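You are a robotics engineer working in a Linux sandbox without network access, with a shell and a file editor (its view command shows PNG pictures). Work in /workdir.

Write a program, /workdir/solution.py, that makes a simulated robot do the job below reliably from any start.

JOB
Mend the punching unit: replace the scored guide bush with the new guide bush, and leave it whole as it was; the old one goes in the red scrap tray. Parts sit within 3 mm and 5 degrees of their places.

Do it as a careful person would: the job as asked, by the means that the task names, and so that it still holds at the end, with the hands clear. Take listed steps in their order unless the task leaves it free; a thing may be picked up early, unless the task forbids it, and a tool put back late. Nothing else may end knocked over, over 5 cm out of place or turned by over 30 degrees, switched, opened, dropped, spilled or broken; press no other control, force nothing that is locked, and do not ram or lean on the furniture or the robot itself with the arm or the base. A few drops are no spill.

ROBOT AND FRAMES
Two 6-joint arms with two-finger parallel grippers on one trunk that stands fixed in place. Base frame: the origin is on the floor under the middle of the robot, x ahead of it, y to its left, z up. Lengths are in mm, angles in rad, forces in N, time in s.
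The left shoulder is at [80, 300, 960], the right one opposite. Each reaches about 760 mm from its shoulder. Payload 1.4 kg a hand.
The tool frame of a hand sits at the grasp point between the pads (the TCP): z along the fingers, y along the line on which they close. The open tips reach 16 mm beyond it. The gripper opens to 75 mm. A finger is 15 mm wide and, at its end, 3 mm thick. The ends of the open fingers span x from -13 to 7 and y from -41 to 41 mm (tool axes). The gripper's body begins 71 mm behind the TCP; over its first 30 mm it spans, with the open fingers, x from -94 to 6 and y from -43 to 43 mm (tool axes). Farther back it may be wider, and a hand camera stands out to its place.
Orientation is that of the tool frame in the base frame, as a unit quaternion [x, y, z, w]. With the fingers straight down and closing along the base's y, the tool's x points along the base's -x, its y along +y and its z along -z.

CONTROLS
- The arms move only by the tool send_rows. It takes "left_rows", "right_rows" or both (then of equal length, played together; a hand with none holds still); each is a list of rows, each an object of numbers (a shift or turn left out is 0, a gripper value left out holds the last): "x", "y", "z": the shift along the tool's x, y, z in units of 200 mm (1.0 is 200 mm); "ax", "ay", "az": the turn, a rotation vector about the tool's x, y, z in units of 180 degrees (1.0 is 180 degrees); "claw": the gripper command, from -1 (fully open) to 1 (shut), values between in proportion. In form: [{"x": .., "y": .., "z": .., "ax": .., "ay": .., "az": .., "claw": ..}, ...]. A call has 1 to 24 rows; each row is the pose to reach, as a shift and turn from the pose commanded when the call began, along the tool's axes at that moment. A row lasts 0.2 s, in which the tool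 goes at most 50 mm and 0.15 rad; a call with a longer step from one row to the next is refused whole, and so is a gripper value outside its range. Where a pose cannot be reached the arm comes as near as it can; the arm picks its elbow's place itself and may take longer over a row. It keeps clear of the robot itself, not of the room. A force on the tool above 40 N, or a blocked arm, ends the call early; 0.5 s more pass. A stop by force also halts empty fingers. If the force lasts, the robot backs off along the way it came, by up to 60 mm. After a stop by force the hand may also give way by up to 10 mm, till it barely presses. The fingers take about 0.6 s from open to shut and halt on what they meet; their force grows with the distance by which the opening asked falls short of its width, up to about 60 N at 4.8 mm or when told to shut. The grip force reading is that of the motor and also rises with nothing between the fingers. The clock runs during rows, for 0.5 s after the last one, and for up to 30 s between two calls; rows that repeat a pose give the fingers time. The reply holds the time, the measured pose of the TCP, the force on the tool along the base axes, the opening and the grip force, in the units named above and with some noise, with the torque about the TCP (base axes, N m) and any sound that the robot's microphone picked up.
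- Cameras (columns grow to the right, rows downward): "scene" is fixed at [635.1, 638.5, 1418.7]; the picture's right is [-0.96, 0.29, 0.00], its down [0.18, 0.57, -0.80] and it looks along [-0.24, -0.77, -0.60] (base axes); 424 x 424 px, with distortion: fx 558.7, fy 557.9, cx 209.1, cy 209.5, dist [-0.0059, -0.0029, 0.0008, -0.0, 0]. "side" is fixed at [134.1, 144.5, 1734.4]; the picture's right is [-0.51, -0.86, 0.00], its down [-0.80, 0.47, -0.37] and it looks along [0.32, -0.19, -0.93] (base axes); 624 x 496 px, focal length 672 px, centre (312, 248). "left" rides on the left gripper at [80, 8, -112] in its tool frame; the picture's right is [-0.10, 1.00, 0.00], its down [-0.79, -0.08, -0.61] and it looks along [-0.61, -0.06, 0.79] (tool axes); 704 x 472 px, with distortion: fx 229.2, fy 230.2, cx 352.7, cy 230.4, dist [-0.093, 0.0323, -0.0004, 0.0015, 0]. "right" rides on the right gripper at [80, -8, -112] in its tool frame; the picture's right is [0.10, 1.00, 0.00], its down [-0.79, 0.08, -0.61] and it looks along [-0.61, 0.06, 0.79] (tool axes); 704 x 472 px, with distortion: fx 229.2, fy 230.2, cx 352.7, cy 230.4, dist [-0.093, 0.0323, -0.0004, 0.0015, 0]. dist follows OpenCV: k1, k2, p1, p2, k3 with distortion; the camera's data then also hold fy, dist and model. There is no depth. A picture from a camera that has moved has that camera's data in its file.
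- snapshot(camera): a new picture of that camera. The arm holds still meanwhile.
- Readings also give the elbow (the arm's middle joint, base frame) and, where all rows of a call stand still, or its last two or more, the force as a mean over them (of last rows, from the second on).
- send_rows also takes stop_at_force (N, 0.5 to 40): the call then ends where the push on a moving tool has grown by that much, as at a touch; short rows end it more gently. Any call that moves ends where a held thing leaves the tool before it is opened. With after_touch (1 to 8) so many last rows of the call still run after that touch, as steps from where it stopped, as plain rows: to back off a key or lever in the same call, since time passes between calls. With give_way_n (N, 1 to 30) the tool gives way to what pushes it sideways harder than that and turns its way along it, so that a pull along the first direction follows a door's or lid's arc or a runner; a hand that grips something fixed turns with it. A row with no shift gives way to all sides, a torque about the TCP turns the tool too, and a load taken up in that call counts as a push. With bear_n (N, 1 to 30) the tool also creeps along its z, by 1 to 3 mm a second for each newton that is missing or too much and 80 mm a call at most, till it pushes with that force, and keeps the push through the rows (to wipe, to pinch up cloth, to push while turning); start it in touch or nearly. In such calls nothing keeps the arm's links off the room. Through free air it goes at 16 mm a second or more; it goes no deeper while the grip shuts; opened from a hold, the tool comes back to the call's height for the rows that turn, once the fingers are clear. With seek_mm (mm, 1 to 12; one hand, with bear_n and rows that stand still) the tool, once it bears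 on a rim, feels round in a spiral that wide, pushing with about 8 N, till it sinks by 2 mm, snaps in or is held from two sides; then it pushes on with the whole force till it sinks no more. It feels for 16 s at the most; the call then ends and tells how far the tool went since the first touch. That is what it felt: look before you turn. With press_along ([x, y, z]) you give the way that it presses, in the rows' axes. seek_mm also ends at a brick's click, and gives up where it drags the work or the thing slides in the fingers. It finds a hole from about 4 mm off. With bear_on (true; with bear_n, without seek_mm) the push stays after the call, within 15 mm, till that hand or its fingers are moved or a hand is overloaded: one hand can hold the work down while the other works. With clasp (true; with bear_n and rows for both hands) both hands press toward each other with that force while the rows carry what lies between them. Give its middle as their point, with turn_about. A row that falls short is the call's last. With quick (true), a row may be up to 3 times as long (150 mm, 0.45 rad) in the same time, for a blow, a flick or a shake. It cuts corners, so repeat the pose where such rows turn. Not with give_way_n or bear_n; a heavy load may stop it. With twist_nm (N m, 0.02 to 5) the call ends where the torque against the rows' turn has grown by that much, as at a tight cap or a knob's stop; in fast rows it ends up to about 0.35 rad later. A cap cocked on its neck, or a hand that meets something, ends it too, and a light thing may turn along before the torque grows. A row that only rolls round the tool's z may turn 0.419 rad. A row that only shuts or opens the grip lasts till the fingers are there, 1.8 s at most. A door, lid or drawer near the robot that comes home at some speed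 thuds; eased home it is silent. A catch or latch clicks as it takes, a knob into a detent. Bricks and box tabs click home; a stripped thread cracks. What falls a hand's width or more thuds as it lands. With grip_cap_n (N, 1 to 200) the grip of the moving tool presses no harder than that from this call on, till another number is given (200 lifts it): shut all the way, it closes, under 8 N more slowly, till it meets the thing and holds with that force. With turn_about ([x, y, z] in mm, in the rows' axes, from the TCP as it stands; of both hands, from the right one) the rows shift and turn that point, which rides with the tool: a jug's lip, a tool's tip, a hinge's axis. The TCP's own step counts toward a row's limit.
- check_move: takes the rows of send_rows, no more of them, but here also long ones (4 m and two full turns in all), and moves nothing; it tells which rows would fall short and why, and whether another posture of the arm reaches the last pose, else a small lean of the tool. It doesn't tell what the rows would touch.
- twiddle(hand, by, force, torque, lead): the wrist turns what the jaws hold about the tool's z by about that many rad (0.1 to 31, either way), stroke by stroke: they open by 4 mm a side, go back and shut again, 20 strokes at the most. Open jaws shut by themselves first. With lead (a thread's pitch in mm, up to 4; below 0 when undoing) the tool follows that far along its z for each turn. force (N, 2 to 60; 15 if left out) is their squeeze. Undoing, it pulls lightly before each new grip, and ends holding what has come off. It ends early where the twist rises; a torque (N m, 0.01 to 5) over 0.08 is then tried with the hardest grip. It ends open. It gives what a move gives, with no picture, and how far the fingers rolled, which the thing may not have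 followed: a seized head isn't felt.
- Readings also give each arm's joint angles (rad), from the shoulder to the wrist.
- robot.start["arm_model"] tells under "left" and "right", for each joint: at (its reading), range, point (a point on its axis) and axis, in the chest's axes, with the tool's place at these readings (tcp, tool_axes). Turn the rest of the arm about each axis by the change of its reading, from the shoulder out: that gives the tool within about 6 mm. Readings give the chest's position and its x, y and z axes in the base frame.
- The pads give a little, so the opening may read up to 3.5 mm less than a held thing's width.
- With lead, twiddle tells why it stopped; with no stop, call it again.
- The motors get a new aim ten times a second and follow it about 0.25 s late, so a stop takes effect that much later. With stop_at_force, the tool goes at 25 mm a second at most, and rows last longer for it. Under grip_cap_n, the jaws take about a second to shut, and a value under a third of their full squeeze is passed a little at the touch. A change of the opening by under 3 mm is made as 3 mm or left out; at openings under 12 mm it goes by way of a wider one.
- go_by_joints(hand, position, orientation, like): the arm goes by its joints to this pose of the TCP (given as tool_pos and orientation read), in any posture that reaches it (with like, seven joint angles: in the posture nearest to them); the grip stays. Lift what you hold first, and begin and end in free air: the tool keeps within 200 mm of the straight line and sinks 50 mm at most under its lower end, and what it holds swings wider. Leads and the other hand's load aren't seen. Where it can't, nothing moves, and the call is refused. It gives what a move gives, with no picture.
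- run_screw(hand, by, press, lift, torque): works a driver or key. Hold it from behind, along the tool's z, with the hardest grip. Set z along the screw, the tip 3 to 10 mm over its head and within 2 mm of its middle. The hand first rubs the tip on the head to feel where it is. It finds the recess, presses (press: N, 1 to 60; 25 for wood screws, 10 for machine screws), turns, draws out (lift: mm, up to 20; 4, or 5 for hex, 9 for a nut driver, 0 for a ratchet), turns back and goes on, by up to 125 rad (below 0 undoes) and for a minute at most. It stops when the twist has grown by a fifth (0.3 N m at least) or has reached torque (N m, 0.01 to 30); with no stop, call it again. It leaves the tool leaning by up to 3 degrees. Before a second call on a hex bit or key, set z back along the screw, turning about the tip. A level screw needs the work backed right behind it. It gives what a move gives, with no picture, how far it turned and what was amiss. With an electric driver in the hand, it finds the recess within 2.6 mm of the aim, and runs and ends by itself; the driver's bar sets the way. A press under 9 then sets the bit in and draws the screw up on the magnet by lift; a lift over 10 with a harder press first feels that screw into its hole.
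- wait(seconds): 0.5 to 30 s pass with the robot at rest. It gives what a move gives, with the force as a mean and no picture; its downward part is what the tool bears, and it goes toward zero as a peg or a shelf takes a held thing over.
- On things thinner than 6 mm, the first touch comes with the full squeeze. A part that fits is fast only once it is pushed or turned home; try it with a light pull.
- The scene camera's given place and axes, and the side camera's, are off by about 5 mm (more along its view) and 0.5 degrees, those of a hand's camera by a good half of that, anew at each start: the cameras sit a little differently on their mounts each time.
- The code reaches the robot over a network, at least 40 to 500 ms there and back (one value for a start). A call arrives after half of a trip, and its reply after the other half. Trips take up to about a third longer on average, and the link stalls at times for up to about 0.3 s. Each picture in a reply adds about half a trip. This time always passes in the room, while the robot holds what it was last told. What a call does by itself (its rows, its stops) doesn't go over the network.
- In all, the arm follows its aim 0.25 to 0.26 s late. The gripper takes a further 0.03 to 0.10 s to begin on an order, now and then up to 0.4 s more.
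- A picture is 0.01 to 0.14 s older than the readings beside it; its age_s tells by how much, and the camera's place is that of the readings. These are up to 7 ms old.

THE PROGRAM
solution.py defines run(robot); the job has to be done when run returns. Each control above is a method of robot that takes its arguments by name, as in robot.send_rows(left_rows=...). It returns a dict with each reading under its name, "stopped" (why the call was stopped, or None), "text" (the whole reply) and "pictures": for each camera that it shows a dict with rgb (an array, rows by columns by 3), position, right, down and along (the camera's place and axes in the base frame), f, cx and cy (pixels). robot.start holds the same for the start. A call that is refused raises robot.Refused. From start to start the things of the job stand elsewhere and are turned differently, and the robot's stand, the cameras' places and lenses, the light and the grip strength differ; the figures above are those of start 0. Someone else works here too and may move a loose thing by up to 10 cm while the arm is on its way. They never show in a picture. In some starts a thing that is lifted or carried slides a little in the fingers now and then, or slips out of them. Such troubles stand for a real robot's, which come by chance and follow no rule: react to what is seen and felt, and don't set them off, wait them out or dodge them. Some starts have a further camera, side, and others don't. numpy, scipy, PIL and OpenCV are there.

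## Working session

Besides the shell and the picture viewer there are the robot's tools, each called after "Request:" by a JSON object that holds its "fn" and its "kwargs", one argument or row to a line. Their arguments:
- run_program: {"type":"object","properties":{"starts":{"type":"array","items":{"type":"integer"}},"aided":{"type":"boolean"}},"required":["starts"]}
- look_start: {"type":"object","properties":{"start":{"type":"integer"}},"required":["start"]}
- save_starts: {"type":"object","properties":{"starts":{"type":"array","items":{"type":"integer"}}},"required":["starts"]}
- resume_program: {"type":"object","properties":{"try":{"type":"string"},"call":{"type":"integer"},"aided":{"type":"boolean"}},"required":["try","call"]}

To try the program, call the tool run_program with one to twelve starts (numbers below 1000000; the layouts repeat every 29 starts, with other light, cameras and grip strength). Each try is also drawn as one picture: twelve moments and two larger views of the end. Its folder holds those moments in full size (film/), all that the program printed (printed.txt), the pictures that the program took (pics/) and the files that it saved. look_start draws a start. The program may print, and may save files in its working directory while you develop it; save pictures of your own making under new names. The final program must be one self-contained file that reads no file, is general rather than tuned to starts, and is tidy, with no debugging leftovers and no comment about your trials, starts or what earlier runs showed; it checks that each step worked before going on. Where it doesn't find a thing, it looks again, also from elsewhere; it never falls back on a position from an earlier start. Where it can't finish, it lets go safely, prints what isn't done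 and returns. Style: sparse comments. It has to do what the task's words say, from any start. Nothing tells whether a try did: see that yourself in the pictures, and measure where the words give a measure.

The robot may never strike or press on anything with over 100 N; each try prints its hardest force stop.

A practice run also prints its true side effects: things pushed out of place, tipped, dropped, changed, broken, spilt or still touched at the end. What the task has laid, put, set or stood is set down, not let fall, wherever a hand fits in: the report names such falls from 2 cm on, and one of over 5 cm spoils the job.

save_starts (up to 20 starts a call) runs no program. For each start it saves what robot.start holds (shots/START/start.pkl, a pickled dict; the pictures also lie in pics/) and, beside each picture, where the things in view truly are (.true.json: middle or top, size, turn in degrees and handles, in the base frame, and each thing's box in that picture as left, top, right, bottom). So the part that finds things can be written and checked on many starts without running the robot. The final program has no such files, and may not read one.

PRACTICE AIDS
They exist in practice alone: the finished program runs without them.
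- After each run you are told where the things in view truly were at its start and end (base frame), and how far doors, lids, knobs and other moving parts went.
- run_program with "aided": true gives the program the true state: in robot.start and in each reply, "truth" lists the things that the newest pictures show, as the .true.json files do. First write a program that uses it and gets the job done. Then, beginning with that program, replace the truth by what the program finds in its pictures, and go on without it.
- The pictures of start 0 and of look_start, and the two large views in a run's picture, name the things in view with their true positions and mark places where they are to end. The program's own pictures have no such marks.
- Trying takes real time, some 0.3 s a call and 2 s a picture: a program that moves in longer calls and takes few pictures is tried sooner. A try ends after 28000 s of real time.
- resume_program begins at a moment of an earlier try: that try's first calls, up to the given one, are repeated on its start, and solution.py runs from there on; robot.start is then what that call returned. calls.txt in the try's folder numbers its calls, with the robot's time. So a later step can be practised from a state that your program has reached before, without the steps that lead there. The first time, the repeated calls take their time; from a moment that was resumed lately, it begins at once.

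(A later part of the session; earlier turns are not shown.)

```bash
cd /workdir; cat dev/p3_hand.py; cat dev/tape.py; cat dev/xd.py
```

```text
LOG = []  #D
# For each joint: the lag from friction, the least step it makes (rad), and its stiffness (N mm / rad).
PLAY = vec(3, 15, 11, 11, 5, 6) / 1000
COARSE = vec(0, 6, 0, 0, 6, 10) / 1000
STIFF = vec(80, 80, 80, 10, 10, 10) * 1000


def hand_points(gap):
    """Points on the outside of fingers, gripper and camera, in the tool frame."""
    rings = ((16, -4, 3), (6, -13, 5), (-4, -20, 6), (-14, -27, 8), (-25, -34, 13), (-37, -48, 18), (-48, -62, 22), (-60, -78, 22))
    points = [(x, s * (gap / 2 + u), z) for z, front, wide in rings for s in (-1, 1)
              for x, u in ((7, 0), (7, wide), (front, 0), (front, wide / 2), (front / 2, wide))]
    points += [(x, y, z) for x in (7, -25, -60, -94) for y in (-45, -20, 0, 20, 45) for z in (-71, -101)]
    points += [(x, y, z) for x, z in ((35, -100), (62, -95), (85, -88), (103, -103), (105, -125)) for y in (-28, -10, 10, 28)]
    return np.array(points, float)


def behind_hand(eye, P, gap):
    hidden = behind_box(eye, P, vec(-94, -60, -101), vec(10, 60, -58))
    for s in (-1, 1):
        for front, wide, back, tip in ((-8, 6, -14, 16), (-20, 9, -14, 4), (-36, 15, -30, -10), (-62, 22, -60, -24)):
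            y = sorted((s * (gap / 2 - 1), s * (gap / 2 + wide)))
            hidden |= behind_box(eye, P, vec(front, y[0], back), vec(8, y[1], tip))
    return hidden


def between(start, end, step):
    """Poses on the straight way to end."""
    (p0, R0), (p1, R1) = start, end
    twist = rotvec(R1 @ R0.T)
    n = int(max(norm(p1 - p0) / step, norm(twist) / 0.09)) + 1
    return [(p0 + (p1 - p0) * k / n, rot(twist * k / n) @ R0) for k in range(1, n + 1)]


class Hand:
    """One arm. Its readings are tied to the world by an error (shift, turn) and the unit's place (yaw, origin)."""

    def __init__(self, robot, side, things):
        self.robot, self.side, self.things = robot, side, things
        self.arm = Arm(robot.start["arm_model"][side], vec(*robot.start["chest position"]))
        self.shoulder = self.arm.points[0]
        self.take(robot.start)
        self.aim, self.goal, self.lead, self.trim = self.q, self.q, np.zeros(6), np.zeros(6)
        self.state, self.doubt, self.last_look, self.held = np.zeros(10), None, (self.p, self.R), None
        pic = Picture(robot.start["pictures"][side])
        self.cam_R, self.cam_t = self.R.T @ pic.R, self.R.T @ (pic.t - self.p)
        self.mount, self.mount_looks = Fit(I3, np.zeros(3), np.zeros(6), spread(3.5, 0.3), 0, 0), 0
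        self.calibrate(pic)

    def calibrate(self, pic):
        """Finds how the camera sits on its mount from the open fingers in its picture."""
        pic.R, pic.t = self.cam_R, self.cam_t
        edges, start, reaches = finger_outline(74.85), None, (2, 2)
        if not self.mount_looks:
            light = cv2.GaussianBlur(np.log(pic.img.mean(2) + 10), (0, 0), 1)
            _, _, n = normals(pic, edges, I3, np.zeros(3))
            shifts = np.mgrid[-10:11:2, -10:11, -9:10:3].reshape(3, -1).T
            uv = pic.project(edges[:, :3] + shifts[:, None])
            best = (sample(light, uv - 2 * n) - sample(light, uv + 2 * n)).mean(1).argmax()
            start, reaches = np.r_[shifts[best], 0.0, 0.0, 0.0], (4, 2, 2)
        fit = fit_pose(pic, lambda eye: edges, self.mount.R, self.mount.p, self.mount.cov, None, None, reaches, start)
        if fit.share > 0.7:
            self.mount, self.mount_looks = fit, self.mount_looks + 1
        LOG.append(('mount', self.side, fit.p, rotvec(fit.R), fit.share))  #D

    def take(self, reply):
        self.reply = reply  #D
        self.p = vec(*reply[self.side + "_tool_pos"])
        self.R = Rotation.from_quat(reply[self.side + "_orientation"]).as_matrix()
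        self.q = self.arm.inverse(self.p, self.R, vec(*reply[self.side + "_joint angles"])[self.arm.keep])[0]
        self.gap = reply[self.side + "_finger_gap"]

    def settle(self, place):
        """Starts afresh from a rough place of the unit; what stands beside it stays where it was."""
        W = turn(-place[0])
        for thing in self.things:
            if thing.p is not None and thing is not self.held and FRAME.aside(thing.p, I3) > 0:
                p = W @ (turn(self.state[6]) @ thing.p + self.state[7:] - place[1:])
                thing.R, thing.p = W @ turn(self.state[6]) @ thing.R, vec(*p[:2], thing.p[2])
        self.state = np.r_[np.zeros(6), place]
        self.doubt = np.diag(np.r_[[8.0] * 3, rad([3, 3, 3, 5]), 35, 35, 8] ** 2)

    def swing(self, p):
        return turn(bearing(p - self.shoulder))

    def to_world(self, p, R, state=None):
        e = self.state if state is None else state
        A, W = self.swing(p), turn(-e[6])
        return W @ (p + A @ e[:3] - e[7:]), W @ rot(A @ e[3:6]) @ R

    def to_read(self, p, R):
        e = self.state
        true = turn(e[6]) @ p + e[7:]
        A = self.swing(true - self.swing(true) @ e[:3])
        return true - A @ e[:3], rot(-A @ e[3:6]) @ turn(e[6]) @ R

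    def pose(self):
        return self.to_world(self.p, self.R)

    def heading(self, p):
        return bearing(p - turn(-self.state[6]) @ (self.shoulder - self.state[7:]))

    def reaches(self, p, R):
        q, miss = self.arm.inverse(*self.to_read(p, R), self.q)
        return miss < 1 and q[2] > 0.8 and min((q - self.arm.limits[:, 0]).min(), (self.arm.limits[:, 1] - q).min()) > 0.07

    def eased(self, p, R):
        """The orientation nearest to R, leaning along the arm, in which p can be reached."""
        across = turn(self.heading(p)) @ -Y
        for a in sorted(range(-21, 43, 3), key=abs):
            if self.reaches(p, rot(across * rad(a)) @ R):
                return rot(across * rad(a)) @ R
        raise Trouble("a place is out of the arm's reach")

    def send(self, aims, gap=None):
        """Plays the joints' aims. False if the arm was stopped or fell short."""
        fine = []
        for a, b in zip([self.aim] + aims, aims):
            (p0, R0, _), (p1, R1, _) = self.arm.forward(a), self.arm.forward(b)
            n = int(max(norm(p1 - p0) / 36, norm(rotvec(R1 @ R0.T)) / 0.12)) + 1
            fine += [a + (b - a) * k / n for k in range(1, n + 1)]
        for i in range(0, len(fine), 24):
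            p0, R0, _ = self.arm.forward(self.aim)
            rows = []
            for self.aim in fine[i:i + 24]:
                p, R, _ = self.arm.forward(self.aim)
                rows.append(dict(zip(("x", "y", "z", "ax", "ay", "az"), np.r_[(p - p0) @ R0 / 200, rotvec(R0.T @ R) / np.pi].tolist())))
                if gap is not None:
                    rows[-1]["claw"] = float(1 - gap / 37.5)
            reply = self.robot.send_rows(**{self.side + "_rows": rows})
            self.take(reply)
            LOG.append(('send', self.side, reply, p, R, self.pose(), {}, len(rows), self.trim.copy()))  #D
            stopped = reply["stopped"] or "out of reach" in reply["text"]
            if stopped:
                self.aim = self.goal = self.q
            if self.held and self.gap < self.held.width - 5:
                part = self.held
                part.p, self.held = self.foot(), None
                LOG.append(('drop', part.name, part.p))  #D
                raise Astray(f"the {part.name} slipped out of the fingers")
            if stopped:
                return False
        return True

    def jaws(self, gap):
        return self.send([self.aim] * 3, gap)

    def lever(self, q):
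        """How the joints move the held part's foot, or else the TCP."""
        _, R, J = self.arm.forward(q)
        return J[:3] + np.cross(J[3:].T, R @ self.held.in_p if self.held else np.zeros(3)).T

    def follow(self, poses, gap=None, gain=0.5):
        """Goes through poses, leading each joint by its friction; gain is the share of the miss that later aims make up for."""
        aims = []
        for pose in poses:
            q = self.arm.inverse(*self.to_read(*pose), self.goal)[0]
            self.lead, self.goal = np.clip(self.lead + 3 * (q - self.goal), -PLAY, PLAY), q
            aims.append(q + self.lead + self.trim)
        if not self.send(aims, gap):
            return False
        # Base, elbow and wrist pitch stand in for the other joints, which would jump over small misses.
        miss, J = self.goal - self.q, self.lever(self.q)
        small = np.clip(miss, -COARSE, COARSE)
        miss[[0, 2, 3]] += np.linalg.lstsq(J[:, [0, 2, 3]], J @ small, rcond=0.03)[0]
        self.trim = np.clip(self.trim + gain * (miss - small), -0.035, 0.035)
        return True

    def planned(self):
        return self.to_world(*self.arm.forward(self.goal)[:2])

    def move(self, p, R, step=4.0, gain=0.5):
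        return self.follow(between(self.planned(), (p, R), step), gain=gain)

    def descend(self, p, R):
        """Comes down in short steps until the hand is truly at p's height."""
        for height in (6, 4, 2, 0.5, -1, -2.5, -4):
            if self.pose()[0][2] > p[2] + 1 and self.planned()[0][2] > p[2] + height:
                self.move(p + height * Z, R)

    def bear(self, p, R, force, rows=4):
        """Aims beyond a pose by so much that the soft joints push with this force there."""
        self.goal = self.arm.inverse(*self.to_read(p, R), self.goal)[0]
        way = np.linalg.solve(self.arm.forward(self.goal)[2], np.r_[Z * np.sign(force[2]), 0, 0, 0])
        self.lead = np.clip(10 * way, -PLAY, PLAY) * (0, 1, 1, 0, 0, 0)
        aim = self.goal + self.lead + self.trim + self.lever(self.goal).T @ turn(self.state[6]) @ force / STIFF
        return self.send([self.aim + (aim - self.aim) * k / rows for k in range(1, rows + 1)])

    def relax(self):
        self.bear(*self.pose(), np.zeros(3), 2)

    def foot(self):
        p, R = self.pose()
        return p + R @ self.held.in_p

    def upright_pitch(self):
        return np.arctan2(-self.held.in_R[0, 2], -self.held.in_R[2, 2])

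    def carry_pose(self, base, heading):
        """The pose in which the held part stands upright at base."""
        R = lean(heading, self.upright_pitch())
        R = rot(np.cross(R @ self.held.in_R[:, 2], Z)) @ R
        return base - R @ self.held.in_p, R

    def floor(self, p, R, margin):
        """The lowest height of the TCP over p at which hand and load stay clear of everything."""
        P = hand_points(self.gap)
        if self.held:
            P = np.vstack([P, self.held.shape.hull @ self.held.in_R.T + self.held.in_p])
        P = P @ R.T + p * (1, 1, 0)
        heights = [-P[:, 2].min()]
        for thing in self.things:
            if thing is not self.held and thing.p is not None:
                heights += list(thing.top() - P[thing.aside(P) < margin, 2])
        return max(heights) + margin

    def travel(self, p, R, gap=None):
        """Goes over everything in the way to p, or to the lowest clear place above it."""
        for _ in range(2):
            p0, R0 = self.pose()
            poses = [(p0, R0)] + between((p0, R0), (p, R), 20)
            margin = 18 + min(10 * norm(rotvec(R @ R0.T)) ** 2, 20)
            z = np.array([self.floor(*pose, margin) for pose in poses])
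            z = np.array([max(z[max(k - 2, 0):k + 3].max(), pose[0][2]) for k, pose in enumerate(poses)])
            z = np.minimum(np.maximum.accumulate(z), np.maximum.accumulate(z[::-1])[::-1])
            if z[0] > p0[2] + 6:
                self.rise(z[0] - p0[2])
            places = [vec(*a[:2], h) for (a, _), h in zip(poses, z)] + [vec(*p[:2], max(p[2], self.floor(p, R, margin)))]
            poses = [(a, self.eased(a, A)) for a, (_, A) in zip(places, poses + poses[-1:])][1:]
            if self.follow([pose for pair in zip([self.pose()] + poses, poses) for pose in between(*pair, 12 if self.held else 30)], gap):
                return
            self.rise(40)
        raise Trouble("the arm was stopped on its way")

    def rise(self, height):
        p, R = self.pose()
        self.move(p + height * Z, self.eased(p + height * Z, R), 8)

    def stand_by(self, swing, pitch):
        """Goes up and back to a post before the shoulder, turned outward by swing."""
        swing *= np.sign(self.shoulder[1])
        post = self.shoulder * (1, 1, 0) + turn(swing) @ vec(230, 0, 1050), lean(swing, pitch)
        up = vec(*self.p[:2], max(self.p[2], 1020)), self.R
        poses = between((self.p, self.R), up, 30) + between(up, post, 30)
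        self.follow([self.to_world(*pose) for pose in poses], None if self.held else 75)

    def hider(self, pic, but=None):
        def hidden(P):
            out = behind_hand(pic.eye, (P - pic.tcp) @ pic.axes, self.gap)
            for thing in self.things:
                if thing is not but and thing.p is not None:
                    out |= thing.hides(pic.t, P)
            return out
        return hidden

    def place(self, pic, state):
        pic.tcp, pic.axes = self.to_world(*pic.read, state)
        pic.R, pic.t = pic.axes @ pic.tilt, pic.tcp + pic.axes @ pic.eye
        if self.held:
            self.held.R, self.held.p = pic.axes @ self.held.in_R, pic.tcp + pic.axes @ self.held.in_p
        return pic.tcp, pic.axes

    def snapshot(self):
        raw = self.robot.snapshot(camera=self.side)
        pic = Picture(raw["pictures"][self.side])
        pic.raw = raw  #D
        R = pic.R @ self.cam_R.T
        pic.read = pic.t - R @ self.cam_t, R
        if self.gap > 74 and self.mount_looks < 5:
            self.calibrate(pic)
        pic.tilt, pic.eye = self.mount.R.T @ self.cam_R, self.mount.R.T @ (self.cam_t - self.mount.p)
        self.place(pic, self.state)
        return pic

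    def look(self):
        """A picture, placed in the world by the frame's edges in it."""
        pic = self.snapshot()
        (p0, R0), self.last_look = self.last_look, pic.read
        moved = norm(pic.read[0] - p0) + 250 * norm(rotvec(pic.read[1] @ R0.T)) ** 2
        self.doubt += np.diag(np.r_[[1.2 + 0.02 * moved] * 3, rad([0.15 + 0.004 * moved] * 3), 0.001, 0.1, 0.1, 0] ** 2)
        steps = np.diag([1e-2] * 3 + [1e-4] * 4 + [1e-2] * 3)
        near = [self.place(pic, self.state + h) for h in steps]
        tcp, axes = self.place(pic, self.state)
        H = -np.column_stack([np.r_[a - tcp, rotvec(A @ axes.T)] / h.sum() for (a, A), h in zip(near, steps)])
        cov, hidden = H @ self.doubt @ H.T, self.hider(pic, self.things[0])
        fit = fit_pose(pic, frame_outline, I3, np.zeros(3), cov, tcp, hidden, (7, 4, 2, 2))
        if fit.share < 0.88:
            for R, p in seek_frame(pic, hidden):
                start = np.r_[p - tcp + R @ tcp, rotvec(R)]
                other = fit_pose(pic, frame_outline, I3, np.zeros(3), cov, tcp, hidden, (8, 5, 3, 2, 2), start)
                fit = other if other.count > fit.count else fit
        pic.placed = fit.share > 0.62 and fit.count > 30
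        if pic.placed:
            gain = self.doubt @ H.T @ np.linalg.inv(cov)
            true_p, true_R = tcp - fit.R.T @ fit.x[:3], fit.R.T @ axes
            for _ in range(3):
                a, A = self.place(pic, self.state)
                self.state = self.state - gain @ np.r_[true_p - a, rotvec(true_R @ A.T)]
            self.doubt = self.doubt - gain @ (cov - fit.cov) @ gain.T
        self.place(pic, self.state)
        self.note(pic, next(f for f in (sys._getframe(i).f_code.co_name for i in range(1, 7)) if f not in ('look', 'watch', 'view', '<genexpr>')), fit)  #D
        return pic

    def note(self, pic, tag, fit=None):  #D
        pic.log = dict(R=pic.R, t=pic.t, tcp=pic.tcp, axes=pic.axes, share=fit.share if fit else 0, count=fit.count if fit else 0, state=self.state.copy(), p=pic.read[0], Rr=pic.read[1], gap=self.gap, eye=pic.eye, tilt=pic.tilt, side=self.side, things={t.name: (t.R, t.p) for t in self.things}, steps={t.name: t.shape.steps for t in self.things[3:]}, held=self.held and self.held.name, notes=[])  #D
        LOG.append(('look', tag, pic.raw, self.reply, pic.log))  #D


SHAPES={k:v for k,v in globals().items() if isinstance(v,(Round,Box))}
def freeze(job):
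    if job is None or job.hand is None: return None
    name={id(v):k for k,v in SHAPES.items()}
    def th(t): d=dict(t.__dict__); d['shape']=name.get(id(t.shape)) or t.shape.waist-5; del d['whole'],d['home']; return d
    def ha(h):
        d={k:v for k,v in h.__dict__.items() if k not in('robot','things','arm')}
        d['held']=h.held and job.things.index(h.held); d['mount']=dict(h.mount.__dict__); return d
    return pickle.dumps(([th(t) for t in job.things],[ha(h) for h in job.hands],job.hands.index(job.hand)))
def restore(robot,run,n):
    start,calls,states=pickle.load(open(f'/workdir/runs/{run}/tape.pkl','rb'))
    robot.start=start; job=Job(robot); robot.job=job
    things,hands,k=pickle.loads(states[n])
    for t,d in zip(job.things,things): t.__dict__.update(d); t.shape=SHAPES[d['shape']] if isinstance(d['shape'],str) else punch_shape(d['shape'])
    for h,d in zip(job.hands,hands):
        h.mount.__dict__.update(d.pop('mount')); h.__dict__.update(d); h.held=None if d['held'] is None else job.things[d['held']]
    job.hand=job.hands[k]
    return job
DROPS,SEED={},0
class Tape:
    def __init__(self,robot):
        self.robot,self.calls,self.states,self.job=robot,[],[],None
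        self.start,self.Refused=robot.start,robot.Refused
    def __getattr__(self,name):
        def call(**kw):
            self.states.append(freeze(self.job))
            if name=='send_rows': self.spoil(kw,sys._getframe(1))
            r=getattr(self.robot,name)(**kw)
            self.calls.append(name); return r
        return call
    def spoil(self,kw,f):
        part=self.job and self.job.hand and self.job.hand.held
        if not part or DROPS.get(part.name,0)<=0: return
        if not hasattr(Tape,'rng'): Tape.rng=np.random.default_rng(int(self.start['pictures']['scene']['rgb'].astype(int).sum())+SEED)
        names=[]; g=f
        while g: names.append(g.f_code.co_name); g=g.f_back
        rows=next(iter(kw.values()))
        if 'travel' not in names or 'lay' in names or Tape.rng.random()>(.15 if 'rise' in names else len(rows)/13): return
        k=int(Tape.rng.integers(0,min(16,len(rows)))); DROPS[part.name]-=1
        rows[k]['claw']=float(1-(part.width+9)/37.5); del rows[k+3:]
        self.job.hand.aim=self.job.hand.goal=f.f_locals['fine'][f.f_locals['i']+len(rows)-1]
        rows+=[dict(rows[-1],claw=c) for c in (rows[k]['claw'],1.,1.,1.,1.)]
    def save(self):
        self.states.append(freeze(self.job)); pickle.dump((self.start,self.calls,self.states),open('tape.pkl','wb'))
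DROPS.update({'spring':2,'scored bush':2,'new bush':2})
```

```bash
cd /workdir; sed -n 1,330p dev/p4_job.py
```

```text
SEAT, SPIGOT, BORE, MOUTH = vec(0, 0, 44), vec(0, 0, 92), vec(0, 0, 46), vec(0, 0, 99)
# Places to put a part aside: on the frame, or on the bench before it.
SITES = [vec(0, y, TOP) for y in (105, 118, 80, 55)] + [vec(-80, y, 0) for y in (60, 0, 120)]
OUTLOOKS = [vec(x, y, 0) for x, y in ((0, 0), (30, -150), (0, 150), (110, 50), (-80, -60), (0, -280), (0, 300))]
AREAS = [vec(x, y, 0) for x, y in ((-40, 50), (-20, -150), (-20, 230), (90, 50))]
# Where the pads meet the waist of a part that lies.
PAD = vec(-1, 0, 7)
TASKS = ("take out the punch and its collar", "take off the spring", "put the scored bush in the scrap tray",
         "fit the new bush", "put back the spring", "put back the punch and its collar")


def grip_pose(shape, base, heading, pitch):
    R = lean(heading, pitch)
    x = 1 + 4 * np.sin(pitch)
    return base + Z * (shape.level + (7 - x) * np.sin(pitch)) - R @ vec(x, 0, 16), R


def in_unit(part):
    return part.upright() and norm(part.p[:2]) < 3


class Finder:
    """Keeps track of where everything is."""

    def __init__(self, robot):
        self.frame, self.block, self.tray = Thing("frame", FRAME), Thing("tool block", BLOCK), Thing("scrap tray", TRAY)
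        self.old, self.new = Thing("scored bush", OLD_BUSH, SEAT, DARK), Thing("new bush", NEW_BUSH, SEAT, YELLOW)
        self.spring, self.punch = Thing("spring", SPRING, SPIGOT, RED), Thing("punch", PUNCH, BORE, DARK)
        self.things = [self.frame, self.block, self.tray, self.old, self.new, self.spring, self.punch]
        self.frame.p, self.old.p, self.spring.p, self.punch.p = np.zeros(3), SEAT, SPIGOT, BORE
        self.hands = [Hand(robot, side, self.things) for side in ("left", "right")]
        # After a failure, chance varies the grip.
        self.hand, self.failures, self.chance = None, 0, np.random.default_rng(0)
        robot.job = self  #D

    def others(self, part):
        return [thing for thing in self.things if thing is not part and thing.p is not None]

    def ground(self, P, part, margin=0):
        """The height of whatever lies under each point, the part itself left out."""
        return np.max([(thing.aside(P) < margin) * (TRAY_FLOOR if thing is self.tray else thing.top())
                       for thing in self.others(part)], 0)

    def find_unit(self):
        for pitch, swing in ((25, 0), (40, 0), (25, 25), (25, -25), (10, 0)):
            sightings = []
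            for hand in [self.hand] if self.hand else self.hands:
                hand.stand_by(rad(swing), rad(pitch))
            for hand in [self.hand] if self.hand else self.hands:
                pic = hand.snapshot()
                hand.place(pic, np.zeros(10))
                hand.note(pic, 'lookout')  #D
                fit = seek_unit(pic, lambda P: behind_hand(pic.eye, (P - pic.tcp) @ pic.axes, hand.gap))
                if fit:
                    middle = pic.on_level(pic.project(fit.p + fit.R @ (60 * Z)), BENCH + 60)[0]
                    sightings.append((fit.count * fit.share, bearing(fit.R[:, 0]), *middle[:2], BENCH))
            if sightings:
                place = vec(*max(sightings)[1:])
                self.hand = self.hand or min(self.hands, key=lambda hand: norm(hand.shoulder - place[1:]))
                self.hand.settle(place)
                return
        raise Trouble("the punching unit was not found")

    def view(self, target, short=140, height=290, swing=0):
        hand = self.hand
        heading = hand.heading(target) + rad(swing)
        hand.travel(target * (1, 1, 0) + turn(heading) @ vec(-short, 0, height), lean(heading, rad(15)))
        return hand.look()

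    def look(self):
        """A look; if the frame isn't made out, it is sought from higher up and then all over the bench."""
        hand = self.hand
        pic = hand.look()
        if not pic.placed:
            pose = hand.planned()
            if not self.view(np.zeros(3)).placed:
                self.find_unit()
                self.view(np.zeros(3))
            hand.travel(*pose)
            pic = hand.look()
        return pic

    def spot(self, thing, pic, reach=15, centre=None):
        fit = seek(pic, thing.shape, thing.p if centre is None else centre, reach, self.hand.hider(pic, thing), thing.R)
        if fit:
            thing.R, thing.p = fit.R, fit.p
        return fit is not None

    def find(self, *things):
        """Looks from one place after another until all these things are seen standing on the bench."""
        targets, missing = [thing.p for thing in things if thing.p is not None], list(things)
        for target in targets + OUTLOOKS:
            pic = self.view(target)
            if pic.placed:
                missing = [thing for thing in missing if not self.spot(thing, pic, 320, vec(0, 120 if thing is self.tray else -40, 0))]
            if not missing:
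                return
        raise Trouble("not found: " + ", ".join(thing.name for thing in missing))

    def sees(self, part, pic):
        return pic.placed if in_unit(part) else self.spot(part, pic, 6 if part.p[2] > 1 else 15)

    def head_lift(self, pic):
        """How far the punch's head stands above its collar."""
        punch = self.punch
        return slid(pic, HEAD, punch.R, punch.p + 90 * punch.R[:, 2], (-2, 22))

    def check(self, part):
        """Makes sure that the part has stayed as it was left."""
        pic = self.hand.look()
        if in_unit(part):
            there = abs(self.head_lift(pic) if part is self.punch else slid(pic, part.shape, I3, part.p, (-8, 20), self.hand.hider(pic, part))) < 2.5
        else:
            there = self.spot(part, pic, 6)
        if not there:
            raise Astray(f"the {part.name} has not stayed in its place")

    def views(self, target, part):
        for swing, short in ((0, 40), (-55, 40), (55, 40), (25, 110), (-25, 110), (-85, 70), (85, 70)):
            with suppress(Trouble):
                pic = self.view(target, short, 190, swing)
                if pic.placed:
                    yield pic, self.hand.hider(pic, part)

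    def recover(self, part):
        """Finds a part that fell or was moved, however it lies, looking at each area from three sides."""
        shape, last = BARE_PUNCH if part is self.punch else part.whole, part.waist()
        for target in [last] + AREAS:
            views = list(islice(self.views(target, part), 3))
            holes = part.home + np.arange(56)[:, None] * Z
            if part is self.punch:
                holes = np.vstack([holes, grid(self.block.p + 6 * Z, 104, 4)])
            place = views and seek_fallen(views, shape, part.hue, target, lambda P: self.ground(P, part, -2), holes)
            if place:
                return self.adopt(part, *place, views)
        raise Trouble(f"the {part.name} was not found again")

    def adopt(self, part, R, p, views):
        if part is self.spring:
            # Its ends look alike; what topples points away from where it stood.
            away = unit((p + 17 * R[:, 2] - part.waist()) * (1, 1, 0))
            if R[:, 2] @ (part.R[:, 2] + away / 2 + 2 * abs(R[2, 2]) * Z) < 0:
                R, p = R @ rot(X * np.pi), p + SPRING.high * R[:, 2]
        if R[2, 2] > 0.99:
            R, p = I3, part.home if norm(p - part.home) < 3 else p
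        if part is self.punch and R[2, 2] > 0.97 and p[2] < 12:
            self.block.p = (p + 27 * R[:, 2]) * (1, 1, 0)
            self.block.R = next(sweep(views[0][0], BLOCK.outline, self.block.p[None], yaws(4), 1.5, views[0][1]), (0, self.block.R))[1]
            part.shape, R, p = COLLAR, I3, self.block.p + BLOCK.high * Z
        elif part is self.punch:
            collar = min(slid(pic, COLLAR, R, p, (0, 81), hidden) for pic, hidden in views)
            if collar == np.inf:
                raise Trouble("the collar has come off the punch")
            part.shape = punch_shape(collar)
        part.R, part.p = R, p
        LOG.append(('found', part.name, p, R[:, 2], part.shape.waist))  #D


class Grip:
    """A way to take a part: across its axis at a distance from its foot, or else by its two ends."""

    def __init__(self, part, heading, pitch, at=None, width=None):
        self.part, self.heading, self.pitch = part, heading, pitch
        self.at, self.width = at or part.shape.waist, width or 2 * part.shape.radius
        self.by_ends = width == part.shape.high
        self.opening = self.width + (22 if part.upright() else 16)

    def pose(self):
        part = self.part
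        if part.upright():
            return grip_pose(part.shape, part.p, self.heading, self.pitch)
        way = np.cross(part.R[:, 2], Z) if self.by_ends else part.R[:, 2]
        R = lean(bearing(way * (way @ turn(self.heading)[:, 0])), self.pitch)
        return part.p + self.at * part.R[:, 2] - R @ PAD, R


class Handler(Finder):
    """Grips, carries and sets down the parts."""

    def strain(self, part, p, R, lift, opening):
        """The cost of a pose for the open hand: little room round it, or no reach there or higher up."""
        if not (self.hand.reaches(p, R) and self.hand.reaches(p + lift * Z, R)):
            return 1000
        P = hand_points(opening) @ R.T + p
        low = P[:, 2].min()
        room = min([15, low + 10] + [thing.gap_to(P).min() for thing in self.others(part) if thing.top() > low + 1])
        return 0.3 * (15 - room) ** 2 + 20 * max(0, 1 - room) + self.chance.uniform(0, 12 * self.failures)

    def best_way(self, part, shape, base, lift, pitch):
        """(cost, heading) for holding the part upright at base."""
        ways = []
        for swing in range(-60, 61, 15):
            heading = self.hand.heading(base) + rad(swing)
            p, R = grip_pose(shape, base, heading, pitch)
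            edges = shape.rims[::6, :3] + base
            edges = edges[edges[:, 2] > p[2] - 45]
            hidden = np.any([thing.hides(p + R @ self.hand.cam_t + 10 * Z, edges) for thing in self.others(part)], 0).mean()
            ways.append((self.strain(part, p, R, lift, 2 * shape.radius + 22) + 0.15 * abs(swing) + 25 * hidden, heading))
        return min(ways)

    def free_sites(self, part, radius):
        return [site for site in SITES if self.ground(site, part, radius + 4) < site[2] + 1]

    def free_site(self, part):
        return (self.free_sites(part, part.shape.radius) + SITES)[0]

    def close_in(self, grip):
        """Brings the open fingers down round the part, by sight."""
        hand, part, miss = self.hand, grip.part, Z
        for _ in range(5):
            if miss[2] > 0 or norm(miss[:2] / (2.2, 2.8)) > 1:
                p, R = grip.pose()
                hand.move(p + 14 * Z, R)
                if not self.sees(part, hand.look()):
                    raise Astray(f"the {part.name} is not where it was")
                hand.move(grip.pose()[0] + 9 * Z, R)
            hand.descend(*grip.pose())
            pic = hand.look()
            self.sees(part, pic)
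            miss = (grip.pose()[0] - pic.tcp) @ turn(grip.heading)
            if norm(miss / ((2.4, 3, 2.2) if part.upright() else (3, 4, 4))) < 1:
                return
        if norm(miss / ((3.5, 4, 3) if part.upright() else (6, 6, 7))) > 1:
            raise Missed(f"the fingers did not get round the {part.name}")

    def grasp(self, grip):
        hand, part, planned = self.hand, grip.part, grip.part.p
        hand.travel(*grip.pose(), grip.opening)
        if not self.sees(part, self.look()):
            raise Astray(f"the {part.name} is not where it was")
        if norm(part.p - planned) > 12:
            raise Missed(f"the {part.name} has moved")
        self.close_in(grip)
        hand.jaws(0)
        if abs(hand.gap + 1 - grip.width) > 2.5:
            hand.jaws(grip.opening)
            raise Astray(f"the {part.name} could not be gripped")
        # The jaws centre the part and square it up.
        pic = hand.look()
        middle, axis = (part.p + grip.at * part.R[:, 2] - pic.tcp) @ pic.axes * (1, 0, 1), part.R[:, 2] @ pic.axes
        part.in_R = rot(-X * np.pi / 2 * np.sign(axis[1]) if grip.by_ends else Y * np.arctan2(axis[0], axis[2]))
        part.in_p = middle - (part.whole.waist - part.shape.waist + grip.at) * part.in_R[:, 2]
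        part.shape, part.width, hand.held = part.whole, hand.gap, part
        hand.place(pic, hand.state)

    def pick(self, part, goal, lift, liked):
        """Grips a standing part with a lean that also suits the goal."""
        plans = []
        for pitch in rad(np.arange(10, 46, 4)):
            cost, heading = self.best_way(part, part.shape, part.p, lift, pitch)
            cost += self.best_way(part, part.whole, goal, lift if goal[2] > 10 or part is self.punch else 5, pitch)[0]
            plans.append((cost + 0.4 * abs(np.degrees(pitch) - liked), heading, pitch))
        LOG.append(('plan', part.name, min(plans)))  #D
        self.grasp(Grip(part, *min(plans)[1:]))

    def way_to(self, base, lift):
        part = self.hand.held
        return self.best_way(part, part.shape, base, lift, self.hand.upright_pitch())[1]

    def watch(self):
        """A look that also finds how the held part sits in the fingers."""
        hand, part = self.hand, self.hand.held
        pic = self.look() if hand.foot()[2] > self.ground(hand.foot(), part) + 15 else hand.look()
        hidden = hand.hider(pic, part)
        fit = fit_pose(pic, part.shape.outline, part.R, part.p, spread((2, 2, 0.1), (0.5, 0.5, 0.01)), None, hidden)
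        pic.log['notes'].append(('held', round(fit.share, 2), fit.count, (fit.p - part.p).round(1), np.degrees(fit.x[3:]).round(1)))  #D
        fit.R = part.R
        if fit.share < 0.66 or norm(fit.p - part.p) > 2.4:
            other = seek_slid(pic, part, hidden)
            pic.log['notes'].append(('slid', round(other.share, 2), other.count, (other.p - part.p).round(1), np.degrees(rotvec(other.R @ part.R.T)).round(1)))  #D
            fit = other if other.share > fit.share - 0.02 else fit
        if fit.share > 0.6:
            part.in_R, part.in_p = pic.axes.T @ fit.R, pic.axes.T @ (fit.p - pic.tcp)
            hand.place(pic, hand.state)
        return pic

    def carry(self, base, heading, gain=0.5):
        hand = self.hand
        R = hand.eased(*hand.carry_pose(base, heading))
        hand.move(base - R @ hand.held.in_p, R, gain=gain)

    def lift(self):
        """Draws the held part straight up until it is clear of what it stood in."""
        hand = self.hand
        base, heading = hand.foot(), bearing(np.cross(hand.planned()[1][:, 1], Z))
        height = max(self.ground(base, hand.held, 8) + 17, base[2] + 5)
        for z in np.linspace(base[2], height, int((height - base[2]) / 30) + 2)[1:]:
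            self.carry(vec(*base[:2], z), heading)
        self.watch()

    def bring(self, base, heading, holder=None):
        """Carries the part to 12 mm above base, which is given from the holder's place if there is one."""
        hand = self.hand
        for _ in range(3):
            hand.travel(*hand.carry_pose(base + (holder.p if holder else 0), heading))
            pic = self.watch()
            if holder and not self.spot(holder, pic):
                self.find(holder)
                continue
            goal = base + (holder.p if holder else 0)
            self.carry(goal + 16 * Z, heading)
            self.carry(goal + 12 * Z, heading)
            return goal
        raise Trouble(f"the {holder.name} was lost from sight")

    def set_down(self, p, R):
        """Lowers the hand to about this pose, until the part bears on what is under it, and lets go."""
        hand = self.hand
        hand.move(p + 4 * Z, R)
        for _ in range(8):
            z = hand.pose()[0][2]
            hand.bear(vec(*p[:2], z), R, -2.2 * Z, 3)
            if hand.pose()[0][2] > z - 0.8 and z < p[2] + 3:
                break
        self.release()

    def stand(self, base, heading):
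        part = self.hand.held
        self.set_down(*self.hand.carry_pose(base, heading))
        part.R, part.p = I3, vec(*part.p[:2], base[2])

    def release(self):
        hand, part = self.hand, self.hand.held
        hand.look()
        hand.relax()
        hand.held = None
        hand.jaws(min(part.width + 23, 75))
```

```bash
cd /workdir; sed -n 331,640p dev/p4_job.py
```

```text
    def put_aside(self, site):
        heading = self.way_to(site, 40)
        self.stand(self.bring(site, heading), heading)

    def fallen_grips(self, part):
        """Yields the grips on a part that lies or leans, each with a cost and the way (1, -1 or 0) that its axis runs."""
        shape, axis = part.shape, part.R[:, 2]
        for way, pitch in product((1, -1), rad(np.arange(-45, 64, 6))):
            heading, cost = bearing(way * axis), 40 * (pitch - 0.25) ** 2
            yield Grip(part, heading, pitch), cost, way
            if part.home is SEAT and lean(heading, pitch)[:, 2] @ axis > 0:
                yield Grip(part, heading, pitch, 10, 24), cost + 20, way
            if part is not self.punch and abs(axis[2]) < 0.25:
                yield Grip(part, heading + np.pi / 2, pitch, shape.high / 2, shape.high), cost + 30, 0

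    def pick_fallen(self, part, ends):
        """Grips a fallen part so that the hand can put it at one of the ends (site, tilt, cost); gives that site and the tool's axes."""
        hand, plans = self.hand, []
        for grip, first, way in self.fallen_grips(part):
            first += self.strain(part, *grip.pose(), 30, grip.opening)
            swung = (grip.heading - hand.heading(part.p) + np.pi) % (2 * np.pi) - np.pi
            for (site, tilt, cost), swing in product(ends, rad(np.arange(-105, 106, 15))):
                end = grip.pitch + way * (np.arccos(part.R[2, 2]) - tilt)
                # A hanging punch can only be seen, and so be threaded, with the camera under the hand.
                suits = way > 0 if site is BORE else way or tilt == part.whole.lying
                if suits and first < 1000 and -1.1 < end < 1.6 and abs(swing - swung) < 2.6:
                    # What is laid down again is best left across the arm.
                    cost += 40 * abs(np.sin(swing + way * np.pi / 2)) if tilt > 1 else 8 * abs(swing)
                    plans.append((first + cost + 12 * end ** 2 + 5 * abs(swing - swung), grip, site, tilt, lean(hand.heading(site) + swing, end)))
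        best = 900, None
        for cost, grip, site, tilt, R in sorted(plans, key=lambda plan: plan[0]):
            if cost < best[0]:
                at = part.whole.waist - part.shape.waist + grip.at
                p = site + Z * ((at * Z - part.whole.hull) @ rot(Y * tilt)[2]).max() - R @ PAD
                cost += self.strain(part, p, R, 105 if site is BORE else 30, grip.opening)
                best = (cost, (grip, site, R)) if cost < best[0] else best
        if best[1] is None:
            raise Trouble(f"the {part.name} lies where it can't be gripped")
        grip, site, R = best[1]
        LOG.append(('turn', part.name, round(best[0]), grip.at, grip.width, round(np.degrees(grip.heading - hand.heading(part.p))), round(np.degrees(grip.pitch)), site, round(np.degrees(bearing(np.cross(R[:, 1], Z)) - hand.heading(site))), round(np.degrees(np.arctan2(-R[2, 0], -R[2, 2])))))  #D
        self.grasp(grip)
        return site, R

    def lay(self, site, R):
        """Sets the held part down over the site with the tool turned to R, and sees how it has come to rest."""
        hand, part = self.hand, self.hand.held

        def pose():
            hull = (part.shape.hull @ part.in_R.T + part.in_p) @ R.T
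            return site - vec(*hull.mean(0)[:2], hull[:, 2].min()), R

        hand.travel(*pose())
        self.watch()
        hand.move(pose()[0] + 12 * Z, R)
        hand.look()
        self.set_down(*pose())
        hand.rise(part.shape.high)
        self.recover(part)


class Job(Handler):
    def __init__(self, robot):
        super().__init__(robot)
        self.left = list(TASKS)

    def rub(self, mouth, heading, depth, firming):
        """Slides the part lightly to and fro on the rim, along the jaws' line where the grip is stiff, until it is in by depth."""
        hand, axes = self.hand, turn(heading)
        self.carry(mouth + 6 * Z, heading)
        self.watch()
        for height in (4, 2, 0):
            self.carry(mouth + height * Z, heading, 0.5 if height else 0)
        hand.bear(*hand.carry_pose(mouth, heading), -1.8 * Z, 2)
        strokes, outward = {1: 1.5, -1: 1.5}, 0.0
        for k in range(44):
            out, _, z = (hand.foot() - mouth) @ axes
            LOG.append(('rub', k, (hand.foot() - mouth) @ axes))  #D
            if z < -depth or abs(out) > 7:
                break
            way, sunk = (-1) ** k, max(0, -z - depth + 2.2)
            lane = 0 if sunk else -(1.2 + k / 12) * np.sin(0.4 * k)
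            outward = 0.7 * outward if sunk else np.clip(outward + 0.1 * (lane - out), -1.2, 1.2)
            force = axes @ vec(outward + 0.12 * lane, way * strokes[way], -1.8 - 0.8 * sunk - min(firming * k, 4))
            hand.bear(*hand.carry_pose(mouth + z * Z, heading), force)
            swing = way * (hand.foot() - mouth) @ axes[:, 1]
            strokes[way] = np.clip(strokes[way] + np.clip(0.16 * (4 - swing), -1, 0.5), 0.5, 3.5)
        return z < 1.8 - depth

    def wring(self, height, angle, pace, force, most):
        """Twists the part to and fro in the seat under a growing pull or push until its foot is at this height."""
        hand, way = self.hand, np.sign(force)
        heading, force, heights = bearing(np.cross(hand.planned()[1][:, 1], Z)), abs(force), []
        for k in range(80):
            z = hand.foot()[2]
            LOG.append(('wring', k, hand.foot(), force))  #D
            heights.append(way * z)
            if way * (z - height) > 0 or k > 30 and heights[-1] < heights[-16] + 1:
                break
            hand.bear(*hand.carry_pose(z * Z, heading + rad(angle) * (-1) ** k), way * force * Z, 6)
            force = np.clip(force + np.clip(0.6 * (pace - way * (hand.foot()[2] - z)), -4, 1.5), 3, most)
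            if k % 4 == 3:
                hand.look()
        return way * (z - height) > 0

    def insert(self, part, mouth, depth, firming):
        hand = self.hand
        self.pick(part, part.home, 50, 18)
        heading = self.way_to(part.home, 50)
        entered = in_unit(part) and part.p[2] < mouth[2] - depth
        for out in (0, -2, 2, -1):
            if not entered:
                hand.relax()
                self.lift()
                self.bring(mouth, heading)
                entered = self.rub(mouth + turn(heading) @ X * out, heading, depth, firming)
        if not entered:
            hand.relax()
            self.lift()
            return self.put_aside(self.free_site(part))
        home = self.wring(part.home[2] + 1.5, 8, 3, -4, 24)
        hand.bear(*hand.carry_pose(part.home, heading), -14 * Z)
        self.release()
        part.R, part.p = I3, part.home
        if not home:
            raise Astray(f"the {part.name} would not go home")

    def thread(self, mouth, heading, holder=None):
        """Dips the hanging punch at one spot after another until its tip enters the hole."""
        hand, punch = self.hand, self.punch
        for k in range(4 if holder else 14):
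            spot = mouth + turn(2.4 * k) @ X * 0.6 * np.sqrt(k)
            self.carry(spot + 8 * Z, heading, 0.25)
            self.carry(spot + 6 * Z, heading)
            pic = self.watch() if holder else hand.look()
            if holder and self.spot(holder, pic, 4):
                spot, mouth = spot + holder.p - mouth * (1, 1, 0), holder.p + mouth * Z
            for height in (4, 2, 0, -2, -7):
                self.carry(spot + height * Z, heading, 0.5 if height > 0 else 0)
            if self.tip_depth(mouth) > 1.8:
                self.carry(vec(*punch.p[:2], mouth[2] - 15), heading, 0)
                if self.tip_depth(mouth) > 6:
                    return True
            self.carry(spot + 12 * Z, heading, 0.25)
        return False

    def tip_depth(self, mouth):
        lift = self.head_lift(self.hand.look())
        return mouth[2] - self.punch.p[2] - lift

    def lower_collar(self, base, heading):
        hand = self.hand
        for z in np.linspace(hand.foot()[2], base[2] + 8, 4)[1:]:
            self.carry(vec(*base[:2], z), heading, 0.3)
        hand.look()
        self.stand(base, heading)

    def park_punch(self):
        punch, block = self.punch, self.block
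        self.pick(punch, block.p - 50 * Z, 105, 20)
        self.lift()
        for _ in range(5):
            heading = self.way_to(block.p - 50 * Z, 105)
            if self.thread(self.bring(BLOCK.high * Z, heading, block), heading, block):
                self.lower_collar(block.p - 50 * Z, heading)
                punch.shape, punch.p = COLLAR, block.p + BLOCK.high * Z
                return
        raise Trouble("the punch would not go into the tool block")

    def park_spring(self):
        site = self.free_site(self.spring)
        self.pick(self.spring, site, 35, 20)
        self.lift()
        self.put_aside(site)

    def scrap_old(self):
        hand, old, tray = self.hand, self.old, self.tray
        inward = tray.R.T @ turn(hand.heading(tray.p)) @ -X
        spot = tray.R @ np.clip(60 * inward, (-30, -18, 0), (30, 18, 0)) + TRAY_FLOOR * Z
        self.pick(old, tray.p + spot, 60, 14)
        if in_unit(old) and not self.wring(TOP + 2, 19, 1.5, 5, 14):
            self.release()
            raise Astray("the scored bush would not come out")
        hand.relax()
        self.lift()
        heading = self.way_to(tray.p + spot, 5)
        self.stand(self.bring(spot, heading, tray), heading)

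    def fit_new(self):
        self.insert(self.new, TOP * Z, 7, 0)

    def refit_spring(self):
        self.insert(self.spring, MOUTH, 4, 0.2)

    def refit_punch(self):
        self.pick(self.punch, BORE, 105, 20)
        self.lift()
        self.lower_punch(self.way_to(BORE, 105))

    def lower_punch(self, heading):
        hand, top = self.hand, self.spring.top()
        for _ in range(4):
            self.bring(top * Z, heading)
            self.watch()
            hand.descend(*hand.carry_pose((top + 2) * Z, heading))
            self.carry(MOUTH + 14 * Z, heading)
            if self.thread(MOUTH, heading):
                self.lower_collar(BORE, heading)
                self.punch.p = BORE
                return
            self.lift()
        raise Trouble("the punch would not go into the bush")

    def raise_fallen(self, part):
        """Stands up a part that lies, or else lays it down where that can be done. The scored bush may lie in the tray."""
        shape = part.whole
        ends = [(site, shape.lying, 200) for site in self.free_sites(part, shape.high * 0.8) if site[2] == 0]
        if part is self.old:
            self.find(self.tray)
            ends = [(self.tray.p + TRAY_FLOOR * Z, tilt, cost) for tilt, cost in ((0, 0), (shape.lying, 0), (2, 60))]
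        elif part is self.punch:
            ends.append((BORE, 0, 0))
        else:
            ends += [(site, rad(tilt), 2 * tilt) for site in self.free_sites(part, shape.radius) for tilt in (0, 8)]
        site, R = self.pick_fallen(part, ends)
        if site is BORE:
            self.lower_punch(bearing(np.cross(R[:, 1], Z)))
            self.check(part)
        else:
            self.lay(site, R)

    def see_to(self, part, step, done):
        """Repeats a step, and finds and picks up the part if it went astray, until it is seen where it belongs."""
        for _ in range(10):
            try:
                if part.upright():
                    step()
                    self.check(part)
                else:
                    self.raise_fallen(part)
            except Missed as missed:
                LOG.append(('astray', str(missed)))  #D
                self.failures += 1
                if isinstance(missed, Astray):
                    self.recover(part)
            if done(part):
                self.failures = 0
                return
        raise Trouble(f"the {part.name} could not be put in its place")

    def let_go(self):
        """Sets down what is still held and takes the hand clear."""
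        hand = self.hand
        with suppress(Trouble):
            if hand and hand.held:
                hand.relax()
                self.lift()
                part = hand.held
                self.put_aside(self.block.p + self.block.R @ vec(WIDE_HOLE, 0, -50) if part is self.punch else self.free_site(part))
        with suppress(Trouble):
            if hand:
                hand.held = None
                hand.jaws(min(hand.gap + 20, 75))
                hand.rise(60)

    def work(self):
        def aside(part):
            return norm(part.waist()[:2]) > 60 and (part.upright() if part is self.spring else self.frame.aside(part.waist()) > 0)

        def scrapped(part):
            return self.tray.aside(part.waist()) < -8 and part.waist()[2] < 55

        def home(part):
            return norm(part.p - part.home) < 0.1

        self.find_unit()
        self.find(self.new, self.block, self.tray)
        for task, part, step, done in zip(TASKS, (self.punch, self.spring, self.old, self.new, self.spring, self.punch),
                                          (self.park_punch, self.park_spring, self.scrap_old, self.fit_new, self.refit_spring, self.refit_punch),
                                          (aside, aside, scrapped, home, home, home)):
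            try:
                self.see_to(part, step, done)
                self.left.remove(task)
            except Trouble as trouble:
                if part is not self.old or in_unit(part):
                    raise
                print("Trouble:", trouble)
                self.let_go()
        self.view(np.zeros(3))


def run(robot):
    robot = Tape(robot)  #D
    job = Job(robot)
    try:
        job.work()
    except (Trouble, robot.Refused) as trouble:
        print("Trouble:", trouble)
        job.let_go()
    finally:  #D
        pickle.dump(LOG, open('log.pkl', 'wb')); robot.save()  #D
    if job.left:
        print("Not done:", "; ".join(job.left))
```

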